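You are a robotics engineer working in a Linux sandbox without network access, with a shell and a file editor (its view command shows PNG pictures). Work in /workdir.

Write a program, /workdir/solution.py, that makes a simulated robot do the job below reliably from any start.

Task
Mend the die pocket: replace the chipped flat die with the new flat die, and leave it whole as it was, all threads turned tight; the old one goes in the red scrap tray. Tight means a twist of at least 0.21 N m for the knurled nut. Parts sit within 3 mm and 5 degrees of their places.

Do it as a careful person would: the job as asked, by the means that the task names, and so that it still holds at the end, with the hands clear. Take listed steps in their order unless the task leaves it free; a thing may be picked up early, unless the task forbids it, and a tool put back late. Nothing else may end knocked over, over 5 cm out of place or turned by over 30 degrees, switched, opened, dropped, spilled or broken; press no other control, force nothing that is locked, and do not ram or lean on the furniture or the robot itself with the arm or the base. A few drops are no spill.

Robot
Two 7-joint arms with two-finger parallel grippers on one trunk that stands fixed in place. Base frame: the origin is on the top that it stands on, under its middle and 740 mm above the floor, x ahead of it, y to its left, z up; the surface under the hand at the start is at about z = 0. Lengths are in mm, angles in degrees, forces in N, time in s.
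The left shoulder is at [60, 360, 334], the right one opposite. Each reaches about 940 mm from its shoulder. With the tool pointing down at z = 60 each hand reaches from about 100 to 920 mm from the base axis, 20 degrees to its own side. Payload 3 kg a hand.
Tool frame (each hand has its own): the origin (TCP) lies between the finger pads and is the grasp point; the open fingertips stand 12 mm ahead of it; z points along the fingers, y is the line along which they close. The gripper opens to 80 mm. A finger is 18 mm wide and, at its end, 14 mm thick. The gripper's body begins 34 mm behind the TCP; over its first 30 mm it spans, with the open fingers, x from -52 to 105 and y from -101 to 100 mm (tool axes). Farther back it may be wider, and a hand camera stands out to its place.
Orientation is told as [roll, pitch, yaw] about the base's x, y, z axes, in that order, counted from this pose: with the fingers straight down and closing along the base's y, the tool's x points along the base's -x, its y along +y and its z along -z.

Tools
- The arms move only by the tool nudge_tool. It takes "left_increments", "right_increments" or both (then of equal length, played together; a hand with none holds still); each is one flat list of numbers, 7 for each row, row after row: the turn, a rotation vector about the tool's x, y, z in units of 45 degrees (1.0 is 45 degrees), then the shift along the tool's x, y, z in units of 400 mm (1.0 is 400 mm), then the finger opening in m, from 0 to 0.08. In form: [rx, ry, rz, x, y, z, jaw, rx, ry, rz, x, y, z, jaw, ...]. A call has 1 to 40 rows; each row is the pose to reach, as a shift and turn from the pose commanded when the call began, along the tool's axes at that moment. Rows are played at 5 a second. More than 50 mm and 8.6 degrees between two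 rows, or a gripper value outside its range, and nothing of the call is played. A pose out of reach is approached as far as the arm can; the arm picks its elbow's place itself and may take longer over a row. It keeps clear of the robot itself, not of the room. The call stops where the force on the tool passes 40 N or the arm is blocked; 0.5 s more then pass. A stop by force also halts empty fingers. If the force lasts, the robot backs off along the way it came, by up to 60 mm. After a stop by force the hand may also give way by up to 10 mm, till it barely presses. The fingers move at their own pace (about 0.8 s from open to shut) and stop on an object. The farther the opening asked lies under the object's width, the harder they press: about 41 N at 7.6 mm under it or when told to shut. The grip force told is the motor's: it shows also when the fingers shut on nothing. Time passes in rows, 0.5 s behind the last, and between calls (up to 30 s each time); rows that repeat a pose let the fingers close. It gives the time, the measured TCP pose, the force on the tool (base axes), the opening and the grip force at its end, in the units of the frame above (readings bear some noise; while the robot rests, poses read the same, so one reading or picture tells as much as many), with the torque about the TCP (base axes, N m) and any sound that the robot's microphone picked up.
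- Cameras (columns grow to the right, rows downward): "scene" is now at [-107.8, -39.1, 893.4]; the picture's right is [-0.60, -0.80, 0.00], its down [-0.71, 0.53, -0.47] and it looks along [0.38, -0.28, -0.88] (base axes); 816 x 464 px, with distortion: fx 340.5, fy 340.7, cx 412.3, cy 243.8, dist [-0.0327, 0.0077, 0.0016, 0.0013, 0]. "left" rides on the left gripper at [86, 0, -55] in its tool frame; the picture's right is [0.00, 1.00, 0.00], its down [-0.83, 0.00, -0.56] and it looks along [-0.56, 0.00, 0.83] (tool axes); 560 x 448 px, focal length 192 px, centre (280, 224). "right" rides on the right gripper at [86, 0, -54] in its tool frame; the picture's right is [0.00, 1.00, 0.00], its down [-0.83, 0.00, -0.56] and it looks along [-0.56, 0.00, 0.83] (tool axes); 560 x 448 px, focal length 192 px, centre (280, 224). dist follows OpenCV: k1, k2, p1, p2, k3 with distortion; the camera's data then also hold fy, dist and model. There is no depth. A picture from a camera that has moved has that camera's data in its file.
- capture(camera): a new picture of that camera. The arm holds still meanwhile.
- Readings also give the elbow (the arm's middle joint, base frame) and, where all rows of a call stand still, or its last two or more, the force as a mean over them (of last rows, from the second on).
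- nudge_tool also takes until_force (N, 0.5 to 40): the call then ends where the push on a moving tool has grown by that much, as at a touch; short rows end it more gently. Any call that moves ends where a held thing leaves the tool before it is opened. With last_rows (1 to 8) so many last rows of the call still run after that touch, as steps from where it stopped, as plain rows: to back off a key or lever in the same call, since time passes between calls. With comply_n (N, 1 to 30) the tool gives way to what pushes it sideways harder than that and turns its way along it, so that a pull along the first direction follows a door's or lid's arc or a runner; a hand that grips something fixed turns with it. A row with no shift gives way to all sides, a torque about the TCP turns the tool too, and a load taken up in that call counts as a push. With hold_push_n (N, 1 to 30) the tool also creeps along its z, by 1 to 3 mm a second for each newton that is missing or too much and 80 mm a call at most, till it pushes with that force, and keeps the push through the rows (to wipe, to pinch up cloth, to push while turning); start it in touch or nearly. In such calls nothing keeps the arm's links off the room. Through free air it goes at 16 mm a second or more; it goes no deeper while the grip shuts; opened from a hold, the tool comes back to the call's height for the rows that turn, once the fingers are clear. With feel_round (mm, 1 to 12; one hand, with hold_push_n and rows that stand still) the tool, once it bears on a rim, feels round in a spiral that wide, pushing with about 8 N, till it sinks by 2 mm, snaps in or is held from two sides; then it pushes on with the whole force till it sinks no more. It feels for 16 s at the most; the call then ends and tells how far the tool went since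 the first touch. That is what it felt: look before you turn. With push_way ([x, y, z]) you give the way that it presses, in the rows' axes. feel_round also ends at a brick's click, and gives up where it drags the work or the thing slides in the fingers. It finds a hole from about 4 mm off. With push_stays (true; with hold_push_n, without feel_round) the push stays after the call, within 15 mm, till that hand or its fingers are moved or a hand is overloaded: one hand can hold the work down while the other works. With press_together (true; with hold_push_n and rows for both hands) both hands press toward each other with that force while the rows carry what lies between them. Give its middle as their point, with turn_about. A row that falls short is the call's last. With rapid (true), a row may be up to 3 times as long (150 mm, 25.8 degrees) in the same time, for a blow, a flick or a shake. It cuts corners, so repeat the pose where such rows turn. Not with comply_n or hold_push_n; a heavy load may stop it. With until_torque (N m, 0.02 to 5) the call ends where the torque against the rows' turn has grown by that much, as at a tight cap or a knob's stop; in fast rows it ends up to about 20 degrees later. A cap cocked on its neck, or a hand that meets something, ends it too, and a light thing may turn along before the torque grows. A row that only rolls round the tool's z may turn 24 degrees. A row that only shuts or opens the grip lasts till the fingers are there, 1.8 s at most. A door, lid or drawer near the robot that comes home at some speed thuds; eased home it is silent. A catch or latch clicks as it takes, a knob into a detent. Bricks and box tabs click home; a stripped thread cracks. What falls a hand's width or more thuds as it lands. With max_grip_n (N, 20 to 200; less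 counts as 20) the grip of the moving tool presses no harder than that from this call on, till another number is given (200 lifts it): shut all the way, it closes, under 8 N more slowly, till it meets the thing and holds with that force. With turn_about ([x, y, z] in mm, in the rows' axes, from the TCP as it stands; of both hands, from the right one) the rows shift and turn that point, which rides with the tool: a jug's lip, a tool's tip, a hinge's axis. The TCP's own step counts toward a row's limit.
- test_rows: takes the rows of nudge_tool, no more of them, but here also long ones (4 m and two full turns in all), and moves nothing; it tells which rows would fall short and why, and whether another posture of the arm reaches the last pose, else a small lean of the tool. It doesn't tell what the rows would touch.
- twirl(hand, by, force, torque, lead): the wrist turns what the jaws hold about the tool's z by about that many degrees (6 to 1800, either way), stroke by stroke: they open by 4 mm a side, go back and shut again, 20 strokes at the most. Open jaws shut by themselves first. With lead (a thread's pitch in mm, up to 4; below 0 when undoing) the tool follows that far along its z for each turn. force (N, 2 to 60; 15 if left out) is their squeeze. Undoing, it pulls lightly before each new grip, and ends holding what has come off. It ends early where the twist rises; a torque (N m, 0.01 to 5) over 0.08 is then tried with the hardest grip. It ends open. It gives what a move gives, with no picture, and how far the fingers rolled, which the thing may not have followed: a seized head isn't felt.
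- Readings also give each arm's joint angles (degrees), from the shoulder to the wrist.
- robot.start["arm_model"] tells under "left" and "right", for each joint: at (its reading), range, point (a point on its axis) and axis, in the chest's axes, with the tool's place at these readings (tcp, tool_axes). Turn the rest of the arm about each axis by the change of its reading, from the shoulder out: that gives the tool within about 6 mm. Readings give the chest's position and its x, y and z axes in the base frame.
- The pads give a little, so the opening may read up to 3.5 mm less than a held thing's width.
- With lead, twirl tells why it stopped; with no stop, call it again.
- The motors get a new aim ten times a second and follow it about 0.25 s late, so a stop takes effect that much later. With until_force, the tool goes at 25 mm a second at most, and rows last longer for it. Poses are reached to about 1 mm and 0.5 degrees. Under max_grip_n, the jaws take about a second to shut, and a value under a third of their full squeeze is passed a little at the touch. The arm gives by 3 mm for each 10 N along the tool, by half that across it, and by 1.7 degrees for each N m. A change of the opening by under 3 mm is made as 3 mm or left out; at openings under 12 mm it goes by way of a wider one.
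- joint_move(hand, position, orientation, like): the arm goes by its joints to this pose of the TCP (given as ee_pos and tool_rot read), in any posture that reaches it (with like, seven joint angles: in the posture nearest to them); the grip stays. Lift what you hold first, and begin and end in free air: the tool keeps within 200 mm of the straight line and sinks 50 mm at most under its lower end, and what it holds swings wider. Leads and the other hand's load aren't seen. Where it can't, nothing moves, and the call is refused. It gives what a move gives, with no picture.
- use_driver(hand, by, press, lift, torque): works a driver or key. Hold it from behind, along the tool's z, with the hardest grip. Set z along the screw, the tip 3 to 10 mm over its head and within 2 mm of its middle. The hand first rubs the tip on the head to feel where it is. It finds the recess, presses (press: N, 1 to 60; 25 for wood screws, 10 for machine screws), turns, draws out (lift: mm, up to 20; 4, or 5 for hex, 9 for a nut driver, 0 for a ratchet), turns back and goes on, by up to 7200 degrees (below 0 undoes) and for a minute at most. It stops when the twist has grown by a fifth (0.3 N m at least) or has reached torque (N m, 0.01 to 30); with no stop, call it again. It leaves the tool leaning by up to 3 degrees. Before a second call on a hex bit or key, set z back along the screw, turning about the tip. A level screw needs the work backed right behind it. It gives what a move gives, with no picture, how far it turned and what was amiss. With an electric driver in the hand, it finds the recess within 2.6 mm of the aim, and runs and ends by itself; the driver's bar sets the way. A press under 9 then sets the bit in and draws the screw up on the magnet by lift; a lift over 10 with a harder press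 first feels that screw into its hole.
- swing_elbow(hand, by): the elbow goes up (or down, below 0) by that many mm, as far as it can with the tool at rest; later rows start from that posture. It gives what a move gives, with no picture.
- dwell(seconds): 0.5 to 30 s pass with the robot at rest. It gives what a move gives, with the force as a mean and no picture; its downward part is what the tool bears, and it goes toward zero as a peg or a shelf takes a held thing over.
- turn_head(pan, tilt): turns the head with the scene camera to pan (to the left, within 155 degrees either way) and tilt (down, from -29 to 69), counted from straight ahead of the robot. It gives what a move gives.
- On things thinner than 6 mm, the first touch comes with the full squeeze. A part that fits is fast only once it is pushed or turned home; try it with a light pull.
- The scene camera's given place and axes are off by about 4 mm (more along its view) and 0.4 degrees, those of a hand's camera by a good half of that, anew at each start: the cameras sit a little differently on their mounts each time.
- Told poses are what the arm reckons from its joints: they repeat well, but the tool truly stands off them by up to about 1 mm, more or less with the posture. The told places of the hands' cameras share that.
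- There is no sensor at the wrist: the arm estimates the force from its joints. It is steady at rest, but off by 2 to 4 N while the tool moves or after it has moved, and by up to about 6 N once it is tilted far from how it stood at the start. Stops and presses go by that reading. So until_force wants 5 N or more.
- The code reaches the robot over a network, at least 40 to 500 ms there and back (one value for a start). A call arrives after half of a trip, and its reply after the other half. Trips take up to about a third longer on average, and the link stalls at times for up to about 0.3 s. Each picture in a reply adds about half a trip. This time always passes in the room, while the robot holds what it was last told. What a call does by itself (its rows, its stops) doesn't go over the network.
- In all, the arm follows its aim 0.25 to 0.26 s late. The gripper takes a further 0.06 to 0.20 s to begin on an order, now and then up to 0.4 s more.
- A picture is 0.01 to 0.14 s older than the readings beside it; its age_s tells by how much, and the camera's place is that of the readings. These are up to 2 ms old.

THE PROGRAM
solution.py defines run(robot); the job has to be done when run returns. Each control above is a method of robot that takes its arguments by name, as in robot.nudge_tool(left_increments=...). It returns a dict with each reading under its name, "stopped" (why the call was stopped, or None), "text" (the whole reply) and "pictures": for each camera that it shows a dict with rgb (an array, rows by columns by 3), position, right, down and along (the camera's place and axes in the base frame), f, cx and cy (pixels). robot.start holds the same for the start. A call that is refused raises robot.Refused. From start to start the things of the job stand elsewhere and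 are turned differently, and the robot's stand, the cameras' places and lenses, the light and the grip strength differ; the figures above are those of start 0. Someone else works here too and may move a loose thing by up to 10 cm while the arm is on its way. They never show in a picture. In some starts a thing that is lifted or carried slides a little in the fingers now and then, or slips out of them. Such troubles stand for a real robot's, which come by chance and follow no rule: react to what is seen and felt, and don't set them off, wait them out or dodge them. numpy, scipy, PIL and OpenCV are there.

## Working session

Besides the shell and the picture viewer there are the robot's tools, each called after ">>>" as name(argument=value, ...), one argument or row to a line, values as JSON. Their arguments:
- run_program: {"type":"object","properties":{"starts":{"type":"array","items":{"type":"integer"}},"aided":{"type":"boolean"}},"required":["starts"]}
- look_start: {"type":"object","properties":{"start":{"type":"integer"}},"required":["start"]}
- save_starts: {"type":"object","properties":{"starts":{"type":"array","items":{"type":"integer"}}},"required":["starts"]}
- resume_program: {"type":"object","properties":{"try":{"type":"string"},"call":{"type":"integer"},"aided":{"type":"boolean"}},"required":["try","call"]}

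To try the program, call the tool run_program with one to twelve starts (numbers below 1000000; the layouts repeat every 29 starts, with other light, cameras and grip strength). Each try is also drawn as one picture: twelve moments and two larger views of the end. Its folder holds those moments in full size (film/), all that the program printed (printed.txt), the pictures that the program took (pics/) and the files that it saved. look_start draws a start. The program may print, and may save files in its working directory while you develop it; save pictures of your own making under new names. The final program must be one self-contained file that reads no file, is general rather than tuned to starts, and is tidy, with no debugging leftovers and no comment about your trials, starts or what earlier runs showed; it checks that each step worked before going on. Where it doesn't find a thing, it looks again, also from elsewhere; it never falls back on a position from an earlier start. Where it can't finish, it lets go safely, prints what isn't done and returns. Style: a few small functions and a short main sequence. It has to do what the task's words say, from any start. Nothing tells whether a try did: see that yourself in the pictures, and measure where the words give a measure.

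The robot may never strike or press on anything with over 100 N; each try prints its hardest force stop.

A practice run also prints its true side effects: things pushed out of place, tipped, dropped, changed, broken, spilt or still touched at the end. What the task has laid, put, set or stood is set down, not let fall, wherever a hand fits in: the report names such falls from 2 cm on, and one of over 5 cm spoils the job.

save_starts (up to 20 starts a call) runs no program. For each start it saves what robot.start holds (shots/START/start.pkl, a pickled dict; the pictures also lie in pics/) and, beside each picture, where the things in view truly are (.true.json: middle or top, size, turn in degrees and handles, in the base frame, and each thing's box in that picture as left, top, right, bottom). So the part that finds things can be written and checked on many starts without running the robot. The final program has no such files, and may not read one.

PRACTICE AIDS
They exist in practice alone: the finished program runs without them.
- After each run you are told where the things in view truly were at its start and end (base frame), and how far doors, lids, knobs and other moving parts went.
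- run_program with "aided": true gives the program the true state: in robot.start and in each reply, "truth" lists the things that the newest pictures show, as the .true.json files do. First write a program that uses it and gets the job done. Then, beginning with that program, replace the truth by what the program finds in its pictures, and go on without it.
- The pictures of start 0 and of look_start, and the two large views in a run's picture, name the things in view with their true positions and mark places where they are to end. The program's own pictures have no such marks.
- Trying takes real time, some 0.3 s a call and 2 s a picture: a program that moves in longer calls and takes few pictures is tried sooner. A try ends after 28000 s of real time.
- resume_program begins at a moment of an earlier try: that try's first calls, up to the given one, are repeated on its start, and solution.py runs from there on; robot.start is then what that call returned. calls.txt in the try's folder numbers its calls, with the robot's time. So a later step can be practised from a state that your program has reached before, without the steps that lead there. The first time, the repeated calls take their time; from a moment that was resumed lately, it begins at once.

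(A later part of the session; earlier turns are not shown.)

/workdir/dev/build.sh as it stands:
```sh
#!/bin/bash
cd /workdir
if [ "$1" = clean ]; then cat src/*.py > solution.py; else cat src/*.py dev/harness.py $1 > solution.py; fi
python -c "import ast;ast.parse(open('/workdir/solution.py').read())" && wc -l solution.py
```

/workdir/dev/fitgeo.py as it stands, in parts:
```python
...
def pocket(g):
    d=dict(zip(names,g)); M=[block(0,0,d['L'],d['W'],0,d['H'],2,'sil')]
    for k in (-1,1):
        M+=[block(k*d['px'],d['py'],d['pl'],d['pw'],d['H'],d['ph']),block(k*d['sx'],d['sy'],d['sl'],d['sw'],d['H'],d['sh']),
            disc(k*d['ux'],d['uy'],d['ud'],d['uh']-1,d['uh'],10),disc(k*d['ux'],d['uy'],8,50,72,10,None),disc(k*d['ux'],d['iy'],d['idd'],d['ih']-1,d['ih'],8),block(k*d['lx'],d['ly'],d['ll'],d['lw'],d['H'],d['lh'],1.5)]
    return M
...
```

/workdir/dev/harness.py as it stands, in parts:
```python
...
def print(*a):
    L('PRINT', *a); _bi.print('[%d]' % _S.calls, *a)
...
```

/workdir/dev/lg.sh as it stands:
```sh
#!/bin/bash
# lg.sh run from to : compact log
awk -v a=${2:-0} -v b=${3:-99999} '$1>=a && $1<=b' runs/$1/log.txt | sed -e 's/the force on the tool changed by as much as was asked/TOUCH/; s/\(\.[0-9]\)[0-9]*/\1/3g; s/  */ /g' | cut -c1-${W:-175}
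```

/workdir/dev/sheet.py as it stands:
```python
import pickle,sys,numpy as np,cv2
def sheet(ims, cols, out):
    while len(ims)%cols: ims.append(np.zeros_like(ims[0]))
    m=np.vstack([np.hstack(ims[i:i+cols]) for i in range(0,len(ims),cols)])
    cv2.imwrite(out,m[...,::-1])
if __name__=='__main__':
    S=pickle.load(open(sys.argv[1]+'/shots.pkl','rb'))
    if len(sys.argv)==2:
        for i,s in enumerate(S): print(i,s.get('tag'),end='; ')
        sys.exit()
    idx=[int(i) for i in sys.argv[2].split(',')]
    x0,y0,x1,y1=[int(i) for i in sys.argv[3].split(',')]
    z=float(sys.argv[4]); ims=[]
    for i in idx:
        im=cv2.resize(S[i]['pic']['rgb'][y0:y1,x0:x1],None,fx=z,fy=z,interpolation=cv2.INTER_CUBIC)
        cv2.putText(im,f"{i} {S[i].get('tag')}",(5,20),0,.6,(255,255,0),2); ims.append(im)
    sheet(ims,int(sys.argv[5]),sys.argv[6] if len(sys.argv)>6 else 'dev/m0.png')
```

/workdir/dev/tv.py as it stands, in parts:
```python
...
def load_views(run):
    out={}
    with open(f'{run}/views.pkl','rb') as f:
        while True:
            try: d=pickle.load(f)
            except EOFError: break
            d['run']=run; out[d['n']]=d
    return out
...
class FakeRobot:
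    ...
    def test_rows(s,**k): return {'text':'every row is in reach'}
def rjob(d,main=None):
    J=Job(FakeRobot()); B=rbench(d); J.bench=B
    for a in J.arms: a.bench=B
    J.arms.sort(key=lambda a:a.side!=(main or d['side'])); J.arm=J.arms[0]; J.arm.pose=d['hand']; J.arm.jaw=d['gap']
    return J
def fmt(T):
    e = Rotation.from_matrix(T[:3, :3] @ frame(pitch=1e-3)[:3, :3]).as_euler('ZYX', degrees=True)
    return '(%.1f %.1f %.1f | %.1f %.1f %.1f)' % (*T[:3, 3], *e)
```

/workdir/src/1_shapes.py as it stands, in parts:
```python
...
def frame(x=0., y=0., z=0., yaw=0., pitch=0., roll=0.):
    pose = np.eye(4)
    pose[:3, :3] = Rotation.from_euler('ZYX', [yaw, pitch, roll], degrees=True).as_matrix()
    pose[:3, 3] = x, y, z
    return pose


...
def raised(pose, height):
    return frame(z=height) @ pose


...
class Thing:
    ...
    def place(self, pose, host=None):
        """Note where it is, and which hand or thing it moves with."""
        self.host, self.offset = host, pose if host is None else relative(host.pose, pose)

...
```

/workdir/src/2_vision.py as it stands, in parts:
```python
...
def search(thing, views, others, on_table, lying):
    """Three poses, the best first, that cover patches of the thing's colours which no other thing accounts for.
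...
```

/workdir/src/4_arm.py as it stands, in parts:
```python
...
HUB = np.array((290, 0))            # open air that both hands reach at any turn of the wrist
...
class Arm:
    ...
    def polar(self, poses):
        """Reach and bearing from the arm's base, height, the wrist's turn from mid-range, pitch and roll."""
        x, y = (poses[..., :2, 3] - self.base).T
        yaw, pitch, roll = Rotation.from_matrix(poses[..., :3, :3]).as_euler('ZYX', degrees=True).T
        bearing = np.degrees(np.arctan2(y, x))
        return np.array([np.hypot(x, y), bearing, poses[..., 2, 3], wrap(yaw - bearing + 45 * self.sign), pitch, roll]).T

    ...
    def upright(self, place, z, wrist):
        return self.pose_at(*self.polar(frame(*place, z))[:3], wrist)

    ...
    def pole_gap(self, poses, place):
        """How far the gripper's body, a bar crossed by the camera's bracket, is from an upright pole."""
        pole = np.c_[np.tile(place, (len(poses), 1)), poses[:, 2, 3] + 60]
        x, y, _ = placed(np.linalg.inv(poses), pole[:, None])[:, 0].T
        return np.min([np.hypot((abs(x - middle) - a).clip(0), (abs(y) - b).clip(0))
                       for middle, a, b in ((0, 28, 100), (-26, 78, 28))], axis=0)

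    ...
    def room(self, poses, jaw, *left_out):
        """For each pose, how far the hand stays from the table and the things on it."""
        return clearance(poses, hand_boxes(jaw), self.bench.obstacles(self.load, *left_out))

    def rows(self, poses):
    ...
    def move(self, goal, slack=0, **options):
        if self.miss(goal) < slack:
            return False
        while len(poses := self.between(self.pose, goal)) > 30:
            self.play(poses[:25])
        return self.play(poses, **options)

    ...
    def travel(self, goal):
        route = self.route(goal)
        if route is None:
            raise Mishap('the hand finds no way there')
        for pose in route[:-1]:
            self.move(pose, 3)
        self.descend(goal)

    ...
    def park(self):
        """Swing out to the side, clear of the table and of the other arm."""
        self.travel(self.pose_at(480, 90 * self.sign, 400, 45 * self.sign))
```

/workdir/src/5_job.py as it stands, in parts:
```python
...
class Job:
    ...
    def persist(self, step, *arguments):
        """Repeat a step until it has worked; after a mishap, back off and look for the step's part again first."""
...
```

```bash
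cd /workdir; W=330 dev/lg.sh 026_start11 56 143 | cut -c1-330 | head -70
```

```text
 57 66 move l 13 [192.0, -178.4, 125.7] [-0.4, -0.3, 14.1] F [0.5, 0.1, -1.2] Mz 0.0 gap 80.1 0.0 
 58 66 fit new die views [5, 6, 7, 8] q 0.19 (152.3 -248.8 10.0 | 10.8 0.0 90.0) moved [-2.3 0. 0. ] ERR [ 6.3 -0.8 -7. ] yaw -178.2 tilt 0 
 58 66 fit new die views [5, 6, 7, 8] q 0.37 (144.9 -256.2 10.0 | 9.4 0.0 90.0) moved [-9.7 -7.4 0. ] ERR [-1.1 -8.2 -7. ] yaw -179.6 tilt 0 
 58 66 fit new die views [5, 6, 7, 8] q 0.75 (145.3 -248.6 17.0 | 9.4 0.0 0.0) moved [ 1.8 -0.5 0. ] ERR [-0.7 -0.6 -0. ] yaw -179.6 tilt 0 
 58 66 FIND scrap tray [402.1 180.7]
 61 72 move l 13 [403.5, 180.5, 125.6] [0.2, -0.1, 62.2] F [-0.4, -1.0, -0.8] Mz 0.0 gap 80.1 0.0 
 65 76 move l 13 [402.4, 179.6, 124.8] [0.0, -0.1, -28.0] F [0.9, 0.5, -0.7] Mz -0.0 gap 80.1 0.0 
 69 80 move l 13 [402.3, 181.2, 124.9] [-0.1, -0.2, -117.5] F [0.4, 0.0, -0.9] Mz -0.1 gap 80.1 0.1 
 73 84 move l 13 [401.4, 180.5, 124.9] [-0.5, 0.0, 152.3] F [-1.0, -0.3, -0.4] Mz 0.0 gap 80.1 0.0 
 74 84 fit scrap tray views [9, 10, 11, 12] q 0.79 (400.0 180.1 13.0 | 90.4 0.0 -0.0) moved [-2. -0.6 0. ] ERR [0. 0.1 0. ] yaw -179.6 tilt 0 
 74 84 CHOOSE_GRIP new die scrap tray
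 75 84 test: left hand would fall short: row 4, 5, 6 (row 4: the arm would meet the other arm; short by 28.0 mm and 2.0 degrees; another posture of the arm reaches the last pose)
 76 84 test: left hand would fall short: row 6, 7, 8 (row 6: the arm would meet the other arm; short by 28.0 mm and 2.0 degrees; another posture of the arm reaches the last pose)
 77 84 test: left hand would fall short: row 4, 5, 6 (row 4: the arm would meet the other arm; short by 35.0 mm and 2.0 degrees; no clear posture reaches the last pose from here; it d
 78 84 test: left hand would fall short: row 6, 7, 8 (row 6: the arm would meet the other arm; short by 36.0 mm and 3.0 degrees; no clear posture reaches the last pose from here; it d
 79 84 test: left hand would fall short: row 4, 5, 6 (row 4: the arm would meet the other arm; short by 45.0 mm and 3.0 degrees; no clear posture reaches the last pose from here; it d
 80 84 test: left hand would fall short: row 6, 7, 8 (row 6: the arm would meet the other arm; short by 45.0 mm and 4.0 degrees; no clear posture reaches the last pose from here; it d
 82 84 APPROACH new die (169.9 -244.5 30.0 | -170.6 -10.0 0.0) 36.0
 84 89 move l 16 [174.1, -243.3, 127.2] [0.2, -10.1, -170.6] F [0.0, 0.3, -0.4] Mz 0.0 gap 36.3 0.2 left hand out of reach, approached as far as the arm can: row 16 (row 16: the arm would meet the other arm; short by 3.0 mm and 0.0 degrees)
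 85 92 move l 2 {'until_force': 10} [169.5, -244.1, 72.3] [-0.2, -10.1, -170.7] F [1.3, -0.9, 0.0] Mz 0.2 gap 36.3 0.1 
 86 92 fit new die views [13] q 0.77 (146.8 -248.0 17.0 | 9.9 0.0 0.0) moved [1.5 0.6 0. ] ERR [ 0.8 0. -0. ] yaw -179.1 tilt 0 
 87 93 move l 1 [171.4, -244.2, 72.6] [0.4, -10.2, -170.3] F [1.1, -0.9, 0.9] Mz 0.2 gap 36.3 0.1 
 88 95 move l 2 {'until_force': 10} [171.9, -242.8, 29.7] [0.0, -9.8, -170.2] F [-0.3, -0.5, -0.5] Mz 0.1 gap 36.3 0.1 
 89 95 fit new die views [14] q 0.64 (147.0 -247.8 17.0 | 9.8 0.0 0.0) moved [0.2 0.2 0. ] ERR [ 1. 0.2 -0. ] yaw -179.2 tilt 0 
 89 95 LIFT new die 20.00000000000001
 90 97 move l 2 [171.6, -243.0, 29.6] [0.1, -9.8, -170.2] F [-0.6, -0.5, -0.1] Mz 0.1 gap 19.8 40.3 
 91 99 move l 2 {'until_force': 13} [171.8, -242.9, 71.7] [0.0, -9.6, -170.2] F [-0.6, 0.2, -6.4] Mz -0.1 gap 19.8 39.7 
 92 99 fit new die views [15] q 0.75 (146.7 -247.4 59.5 | 9.8 0.4 0.0) moved [-0.1 -0.2 0.6] ERR [ 0.7 -0.4 0.5] yaw 179.8 tilt 0 hold (23.1 0.1 -16.3 | -180.0 -9.2 0.0)
 92 99 PUT new die scrap tray
 93 99 test: left hand would fall short: row 1 (row 1: the arm would meet the other arm; short by 13.0 mm and 0.0 degrees; another posture of the arm reaches the last pose)
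 94 99 test: left hand would fall short: row 1 (row 1: the arm would meet the other arm; short by 13.0 mm and 0.0 degrees; another posture of the arm reaches the last pose)
 95 99 test: left hand would fall short: row 1 (row 1: the arm would meet the other arm; short by 13.0 mm and 0.0 degrees; another posture of the arm reaches the last pose)
 96 99 test: left hand would fall short: row 1 (row 1: the arm would meet the other arm; short by 13.0 mm and 0.0 degrees; another posture of the arm reaches the last pose)
 97 99 test: left hand would fall short: row 1 (row 1: the arm would meet the other arm; short by 13.0 mm and 0.0 degrees; another posture of the arm reaches the last pose)
 98 99 test: left hand would fall short: row 1 (row 1: the arm would meet the other arm; short by 13.0 mm and 0.0 degrees; another posture of the arm reaches the last pose)
 99 99 test: left hand would fall short: row 1 (row 1: the arm would meet the other arm; short by 13.0 mm and 0.0 degrees; another posture of the arm reaches the last pose)
 100 99 test: left hand would fall short: row 1 (row 1: the arm would meet the other arm; short by 13.0 mm and 0.0 degrees; another posture of the arm reaches the last pose)
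 101 99 test: left hand would fall short: row 1 (row 1: the arm would meet the other arm; short by 13.0 mm and 0.0 degrees; another posture of the arm reaches the last pose)
 102 99 test: left hand would fall short: row 1 (row 1: the arm would meet the other arm; short by 13.0 mm and 0.0 degrees; another posture of the arm reaches the last pose)
 103 99 test: left hand would fall short: row 1 (row 1: the arm would meet the other arm; short by 13.0 mm and 0.0 degrees; another posture of the arm reaches the last pose)
 104 99 test: left hand would fall short: row 1 (row 1: the arm would meet the other arm; short by 13.0 mm and 0.0 degrees; another posture of the arm reaches the last pose)
 105 99 test: left hand would fall short: row 1 (row 1: the arm would meet the other arm; short by 13.0 mm and 0.0 degrees; another posture of the arm reaches the last pose)
 106 99 test: left hand would fall short: row 1 (row 1: the arm would meet the other arm; short by 13.0 mm and 0.0 degrees; another posture of the arm reaches the last pose)
 107 99 test: left hand would fall short: row 1 (row 1: the arm would meet the other arm; short by 13.0 mm and 0.0 degrees; another posture of the arm reaches the last pose)
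 108 99 test: left hand would fall short: row 1 (row 1: the arm would meet the other arm; short by 13.0 mm and 0.0 degrees; another posture of the arm reaches the last pose)
 109 99 test: left hand would fall short: row 1 (row 1: the arm would meet the other arm; short by 13.0 mm and 0.0 degrees; another posture of the arm reaches the last pose)
 110 99 test: left hand would fall short: row 1 (row 1: the arm would meet the other arm; short by 13.0 mm and 0.0 degrees; another posture of the arm reaches the last pose)
 111 99 test: left hand would fall short: row 1 (row 1: the arm would meet the other arm; short by 13.0 mm and 0.0 degrees; another posture of the arm reaches the last pose)
 112 99 test: left hand would fall short: row 1 (row 1: the arm would meet the other arm; short by 13.0 mm and 0.0 degrees; another posture of the arm reaches the last pose)
 113 99 test: left hand would fall short: row 1 (row 1: the arm would meet the other arm; short by 13.0 mm and 0.0 degrees; another posture of the arm reaches the last pose)
 114 99 test: left hand would fall short: row 1 (row 1: the arm would meet the other arm; short by 13.0 mm and 0.0 degrees; another posture of the arm reaches the last pose)
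 115 99 test: left hand would fall short: row 1 (row 1: the arm would meet the other arm; short by 13.0 mm and 0.0 degrees; another posture of the arm reaches the last pose)
 116 99 test: left hand would fall short: row 1 (row 1: the arm would meet the other arm; short by 13.0 mm and 0.0 degrees; another posture of the arm reaches the last pose)
 117 99 test: left hand would fall short: row 1 (row 1: the arm would meet the other arm; short by 13.0 mm and 0.0 degrees; another posture of the arm reaches the last pose)
 118 99 test: left hand would fall short: row 1 (row 1: the arm would meet the other arm; short by 13.0 mm and 0.0 degrees; another posture of the arm reaches the last pose)
 119 99 test: left hand would fall short: row 1 (row 1: the arm would meet the other arm; short by 13.0 mm and 0.0 degrees; another posture of the arm reaches the last pose)
 120 99 test: left hand would fall short: row 1 (row 1: the arm would meet the other arm; short by 13.0 mm and 0.0 degrees; another posture of the arm reaches the last pose)
 121 99 test: left hand would fall short: row 1 (row 1: the arm would meet the other arm; short by 13.0 mm and 0.0 degrees; another posture of the arm reaches the last pose)
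 122 99 test: left hand would fall short: row 1 (row 1: the arm would meet the other arm; short by 13.0 mm and 0.0 degrees; another posture of the arm reaches the last pose)
 123 99 test: left hand would fall short: row 1 (row 1: the arm would meet the other arm; short by 13.0 mm and 0.0 degrees; another posture of the arm reaches the last pose)
 124 99 test: left hand would fall short: row 1 (row 1: the arm would meet the other arm; short by 13.0 mm and 0.0 degrees; another posture of the arm reaches the last pose)
 125 99 test: left hand would fall short: row 1 (row 1: the arm would meet the other arm; short by 13.0 mm and 0.0 degrees; another posture of the arm reaches the last pose)
 126 99 test: left hand would fall short: row 1 (row 1: the arm would meet the other arm; short by 13.0 mm and 0.0 degrees; another posture of the arm reaches the last pose)
 127 99 test: left hand would fall short: row 1 (row 1: the arm would meet the other arm; short by 13.0 mm and 0.0 degrees; another posture of the arm reaches the last pose)
 128 99 test: left hand would fall short: row 1 (row 1: the arm would meet the other arm; short by 13.0 mm and 0.0 degrees; another posture of the arm reaches the last pose)
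 129 99 test: left hand would fall short: row 1 (row 1: the arm would meet the other arm; short by 13.0 mm and 0.0 degrees; another posture of the arm reaches the last pose)
 130 99 test: left hand would fall short: row 1 (row 1: the arm would meet the other arm; short by 13.0 mm and 0.0 degrees; another posture of the arm reaches the last pose)
 131 99 test: left hand would fall short: row 1 (row 1: the arm would meet the other arm; short by 13.0 mm and 0.0 degrees; another posture of the arm reaches the last pose)
 132 99 test: left hand would fall short: row 1 (row 1: the arm would meet the other arm; short by 13.0 mm and 0.0 degrees; another posture of the arm reaches the last pose)
 132 99 PRINT GIVEUP there is no place to put the new die
```

```bash
cd /workdir; ls runs/026_start28 runs/026_start28/film; ls shots/28/pics 2>/dev/null; cat runs/026_start28/printed.txt
```

```text
runs/026_start28:
calls.txt
film
film.png
log.txt
pics
printed.txt
solution.py
views.pkl

runs/026_start28/film:
00_0s.png
01_8s.png
02_17s.png
03_25s.png
04_48s.png
05_53s.png
06_66s.png
07_84s.png
08_99s.png
09_105s.png
10_118s.png
11_123s.png
000_left.json
000_left.png
000_left.true.json
000_right.json
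000_right.png
000_right.true.json
000_scene.json
000_scene.png
000_scene.true.json
[98] GIVEUP the new die lies where no hand can take it
calls 103 views 12 tests 67 clock 123 wall 106 cpu 24
```

View /workdir/runs/026_start28/film.png

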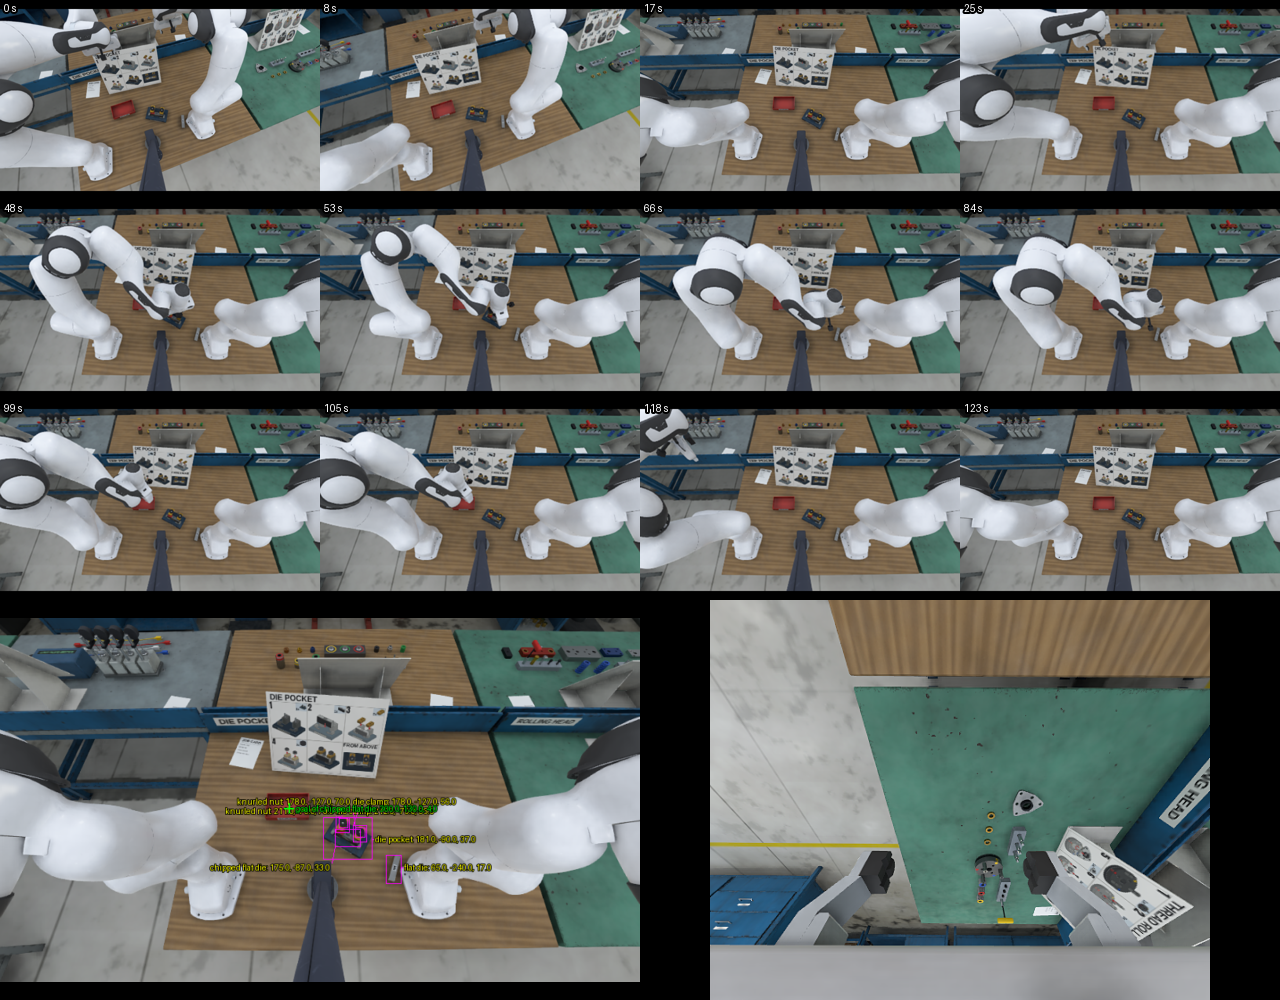

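```bash
cd /workdir; cat > dev/p_touch.py <<'EOF'
def _run(robot):
    job = Job(robot); bench = job.bench
    job.persist(job.survey)
    arm = job.arms[0]; part = bench.new_die
    arm.jaw = 0
    arm.travel(arm.upright(HUB, 220, 0))
    start = part.pose
    out = []
    t0 = _time.time()
    for along, yaw, pitch, roll in product((-.75, 0, .75), range(0, 360, 15), (-30, -15, 0, 15, 30, 45, 55), (0, -20, 20)):
        T = frame(*(start @ frame(along * 45))[:2, 3], 46, yaw, pitch, roll)
        g = arm.pole_gap(T[None], arm.base * (1, -1))[0]
        wrist = arm.polar(T @ frame(z=100))[3]
        if g < 60 or abs(wrist) > 160 or arm.room(T, 0, part)[0] < 2 or T[0, 2] < -.1: continue
        top = T.copy(); top[:3, 3] = (*HUB, 200)
        mid = T.copy(); d = HUB - T[:2, 3]; mid[:3, 3] = (*(T[:2, 3] + 50 * d / np.linalg.norm(d)), 150)
        try: text = robot._r.test_rows(**arm.rows(arm.along([top, mid, raised(T, 25), T], 250, 60)))['text']
        except robot.Refused as e: text = 'REFUSED ' + str(e)
        out.append((along, yaw, pitch, roll, g, wrist, T, text))
    _pk.dump(out, open('touch.pkl', 'wb'))
    print(len(out), _time.time() - t0)
EOF
dev/build.sh dev/p_touch.py
cat > /tmp/cnt.py <<'EOF'
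import sys; sys.path.insert(0,'dev')
from tv import *
V=load_views('runs/026_start28'); J=rjob(V[12]); arm=J.arm; part=J.bench.new_die; part.place(frame(65,-240,17,-20)); start=part.pose
print(fmt(J.bench.pocket.pose))
n=0
for along, yaw, pitch, roll in product((-.75, 0, .75), range(0, 360, 15), (-30, -15, 0, 15, 30, 45, 55), (0, -20, 20)):
    T = frame(*(start @ frame(along * 45))[:2, 3], 46, yaw, pitch, roll)
    g = arm.pole_gap(T[None], arm.base * (1, -1))[0]
    wrist = arm.polar(T @ frame(z=100))[3]
    if g < 60 or abs(wrist) > 160 or arm.room(T, 0, part)[0] < 2 or T[0,2]<-.1: continue
    n+=1
print(n)
EOF
python /tmp/cnt.py
```

```text
1261 solution.py
(180.4 -90.3 8.0 | -120.7 0.0 0.0)
60
```

```bash
cd /workdir; sed -i 's/if g < 60 or abs(wrist) > 160 or arm.room(T, 0, part)\[0\] < 2 or T\[0, 2\] < -.1: continue/if g < 62 or abs(wrist) > 160 or arm.room(T, 0, part)[0] < -40 or T[0, 2] < -.1: continue/; s/out.append((along, yaw, pitch, roll, g, wrist, T, text))/out.append((along, yaw, pitch, roll, g, wrist, T, text, arm.room(T, 0, part)[0]))/' dev/p_touch.py; sed -i 's/g < 60/g < 62/; s/\[0\] < 2 or/[0] < -40 or/' /tmp/cnt.py; python /tmp/cnt.py; dev/build.sh dev/p_touch.py
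```

```text
(180.4 -90.3 8.0 | -120.7 0.0 0.0)
108
1261 solution.py
```

```bash
cd /workdir; sed -i 's/if g < 62 or/if g < 45 or/' dev/p_touch.py; sed -i 's/g < 62/g < 45/' /tmp/cnt.py; python /tmp/cnt.py; dev/build.sh dev/p_touch.py
```

```text
(180.4 -90.3 8.0 | -120.7 0.0 0.0)
224
1261 solution.py
```

>>> run_program(
  starts=[28],
  aided=true,
)

```text
start 28: the program ran to its end; ended at 145 s after 285 calls; force stops 0; side effects: none; picture: runs/027_start28/film.png
truly, at the start (base frame, mm): die pocket middle [181.0, -90.0, 37.0], turned -121.0 degrees; flat die middle [65.0, -240.0, 17.0], turned -20.0 degrees; die clamp middle [212.0, -70.0, 56.0], turned -121.0 degrees; die clamp middle [178.0, -127.0, 56.0], turned -121.0 degrees; knurled nut middle [211.0, -70.0, 70.0], turned -121.0 degrees; knurled nut middle [178.0, -127.0, 70.0], turned -121.0 degrees; chipped flat die middle [175.0, -87.0, 33.0], turned -121.0 degrees; red scrap tray top [300.0, 130.0, 4.0], turned -90.0 degrees; leaflet middle [543.0, -13.0, 133.0], turned -95.0 degrees; leaflet middle [841.0, -120.0, 133.0], turned 90.0 degrees; job card middle [820.0, -560.0, 0.0], turned 77.0 degrees; job card middle [560.0, 320.0, 0.0], turned -103.0 degrees; scrap tray middle [300.0, 130.0, 15.0], turned -90.0 degrees
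truly, at the end (base frame, mm): die pocket middle [181.0, -90.0, 37.0], turned -121.0 degrees; flat die middle [65.0, -240.0, 17.0], turned -20.0 degrees; die clamp middle [212.0, -70.0, 56.0], turned -121.0 degrees; die clamp middle [178.0, -127.0, 56.0], turned -121.0 degrees; knurled nut middle [211.0, -70.0, 70.0], turned -121.0 degrees; knurled nut middle [178.0, -127.0, 70.0], turned -121.0 degrees; chipped flat die middle [175.0, -87.0, 33.0], turned -121.0 degrees; red scrap tray top [300.0, 130.0, 4.0], turned -90.0 degrees; scrap tray middle [300.0, 130.0, 15.0], turned -90.0 degrees; leaflet middle [543.0, -13.0, 133.0], turned -95.0 degrees
[61] 224 73.32603549957275
calls 61 views 12 tests 27 clock 102 wall 122 cpu 20
```

```bash
cd /workdir; cat > /tmp/a.py <<'EOF'
import pickle,re
o=pickle.load(open('runs/027_start28/touch.pkl','rb'))
for a,y,p,r,g,w,T,t,room in o:
    m=re.search(r'fall short: row ([\d, ]+)\(row \d+: (.*?); short by ([\d.]+) mm and ([\d.]+)',t)
    s='OK' if 'every' in t else (m.group(1)+m.group(2)[19:]+' '+m.group(3)+' '+m.group(4)+(' ALT' if 'another posture' in t else '') if m else t[:80])
    if s=='OK' or 'ALT' in s or (m and float(m.group(3))<12): print(a,y,p,r,'g%.0f w%.0f room%.0f'%(g,w,room),s)
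EOF
python /tmp/a.py
```

```text
-0.75 30 55 20 g49 w159 room-23 6, 7, 8 the robot's body 5.0 0.0
-0.75 75 55 20 g52 w-153 room2 7, 8, 9, 10 the other arm 37.0 47.0 ALT
-0.75 135 0 0 g46 w-87 room22 5, 6, 7 the other arm 5.0 0.0
-0.75 150 0 0 g61 w-72 room21 4, 5, 6 the other arm 5.0 0.0
-0.75 225 -15 20 g62 w4 room16 3, 4, 5 the robot's body 9.0 0.0
-0.75 225 0 0 g47 w3 room22 3, 4, 5 the other arm 6.0 0.0
-0.75 240 -30 0 g89 w15 room6 4, 5 the robot's body 4.0 0.0
-0.75 240 -30 20 g86 w19 room-8 4, 5 the robot's body 44.0 0.0 ALT
-0.75 240 0 0 g72 w18 room23 3, 4, 5 the other arm 6.0 0.0
-0.75 255 -30 0 g88 w31 room-13 OK
-0.75 255 0 0 g75 w33 room19 3, 4, 5 the other arm 7.0 0.0
-0.75 270 -30 0 g92 w48 room-3 4, 5 the robot's body 47.0 0.0 ALT
-0.75 270 -30 -20 g92 w44 room-24 OK
-0.75 270 0 0 g79 w48 room18 3, 4, 5 the other arm 7.0 0.0
-0.75 270 0 -20 g79 w44 room2 3, 4, 5 the other arm 10.0 0.0
-0.75 285 -30 -20 g94 w61 room-16 OK
-0.75 285 0 0 g82 w63 room26 3, 4, 5 the other arm 7.0 0.0
-0.75 300 -30 -20 g88 w77 room-8 OK
-0.75 300 -15 -20 g89 w76 room9 5, 6 the robot's body 10.0 0.0
-0.75 300 0 0 g76 w78 room23 3, 4, 5 the other arm 7.0 0.0
-0.75 315 0 0 g75 w93 room22 3, 4, 5 the other arm 7.0 0.0
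-0.75 330 0 0 g61 w108 room21 4, 5, 6 the other arm 9.0 0.0
0 30 55 -20 g58 w159 room2 7, 8 the robot's body 9.0 0.0
0 225 -15 -20 g60 w-4 room4 3, 4, 5 the other arm 9.0 0.0
0 270 0 -20 g68 w41 room-16 3, 4, 5 the other arm 7.0 0.0
0 285 -30 -20 g77 w57 room-25 5, 6 the robot's body 9.0 0.0
0 300 -30 -20 g73 w74 room-21 5, 6 the robot's body 6.0 0.0
0 300 15 -20 g54 w71 room14 4, 5, 6 the other arm 5.0 0.0
```

```bash
cd /workdir; cat > dev/p_hand.py <<'EOF'
def _run(robot):
    job = Job(robot); bench = job.bench
    l, r = job.arms
    r.park()
    robot.turn_head(pan=0, tilt=45)
    for k, (yaw, pitch) in enumerate([(90, 0), (0, 0), (0, -60), (-45, 0), (-90, 0)]):
        l.move(frame(330, 60, 450, yaw, pitch))
        robot.capture(camera='scene')
EOF
dev/build.sh dev/p_hand.py
```

```text
1248 solution.py
```

>>> run_program(
  starts=[28],
  aided=true,
)

```text
start 28: the program ran to its end; ended at 37 s after 16 calls; force stops 0; side effects: none; picture: runs/028_start28/film.png
truly, at the start (base frame, mm): die pocket middle [181.0, -90.0, 37.0], turned -121.0 degrees; flat die middle [65.0, -240.0, 17.0], turned -20.0 degrees; die clamp middle [212.0, -70.0, 56.0], turned -121.0 degrees; die clamp middle [178.0, -127.0, 56.0], turned -121.0 degrees; knurled nut middle [211.0, -70.0, 70.0], turned -121.0 degrees; knurled nut middle [178.0, -127.0, 70.0], turned -121.0 degrees; chipped flat die middle [175.0, -87.0, 33.0], turned -121.0 degrees; red scrap tray top [300.0, 130.0, 4.0], turned -90.0 degrees; leaflet middle [543.0, -13.0, 133.0], turned -95.0 degrees; leaflet middle [841.0, -120.0, 133.0], turned 90.0 degrees; job card middle [820.0, -560.0, 0.0], turned 77.0 degrees; job card middle [560.0, 320.0, 0.0], turned -103.0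 degrees; scrap tray middle [300.0, 130.0, 15.0], turned -90.0 degrees
truly, at the end (base frame, mm): die pocket middle [181.0, -90.0, 37.0], turned -121.0 degrees; flat die middle [65.0, -240.0, 17.0], turned -20.0 degrees; die clamp middle [212.0, -70.0, 56.0], turned -121.0 degrees; die clamp middle [178.0, -127.0, 56.0], turned -121.0 degrees; knurled nut middle [211.0, -70.0, 70.0], turned -121.0 degrees; knurled nut middle [178.0, -127.0, 70.0], turned -121.0 degrees; chipped flat die middle [175.0, -87.0, 33.0], turned -121.0 degrees; red scrap tray top [300.0, 130.0, 4.0], turned -90.0 degrees; leaflet middle [543.0, -13.0, 133.0], turned -95.0 degrees; scrap tray middle [300.0, 130.0, 15.0], turned -90.0 degrees
calls 16 views 0 tests 1 clock 37 wall 16 cpu 1
```

```bash
cd /workdir; python - <<'EOF'
import cv2,glob,numpy as np
fs=sorted(glob.glob('runs/028_start28/pics/*scene.png'))[-5:]
print(fs)
ims=[cv2.resize(cv2.imread(f)[120:380,250:510],None,fx=1.7,fy=1.7,interpolation=cv2.INTER_CUBIC) for f in fs]
ims.append(0*ims[0])
cv2.imwrite('dev/m0.png',np.vstack([np.hstack(ims[:3]),np.hstack(ims[3:])]))
EOF
```

```text
['runs/028_start28/pics/009_scene.png', 'runs/028_start28/pics/013_scene.png', 'runs/028_start28/pics/015_scene.png', 'runs/028_start28/pics/017_scene.png', 'runs/028_start28/pics/019_scene.png']
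```

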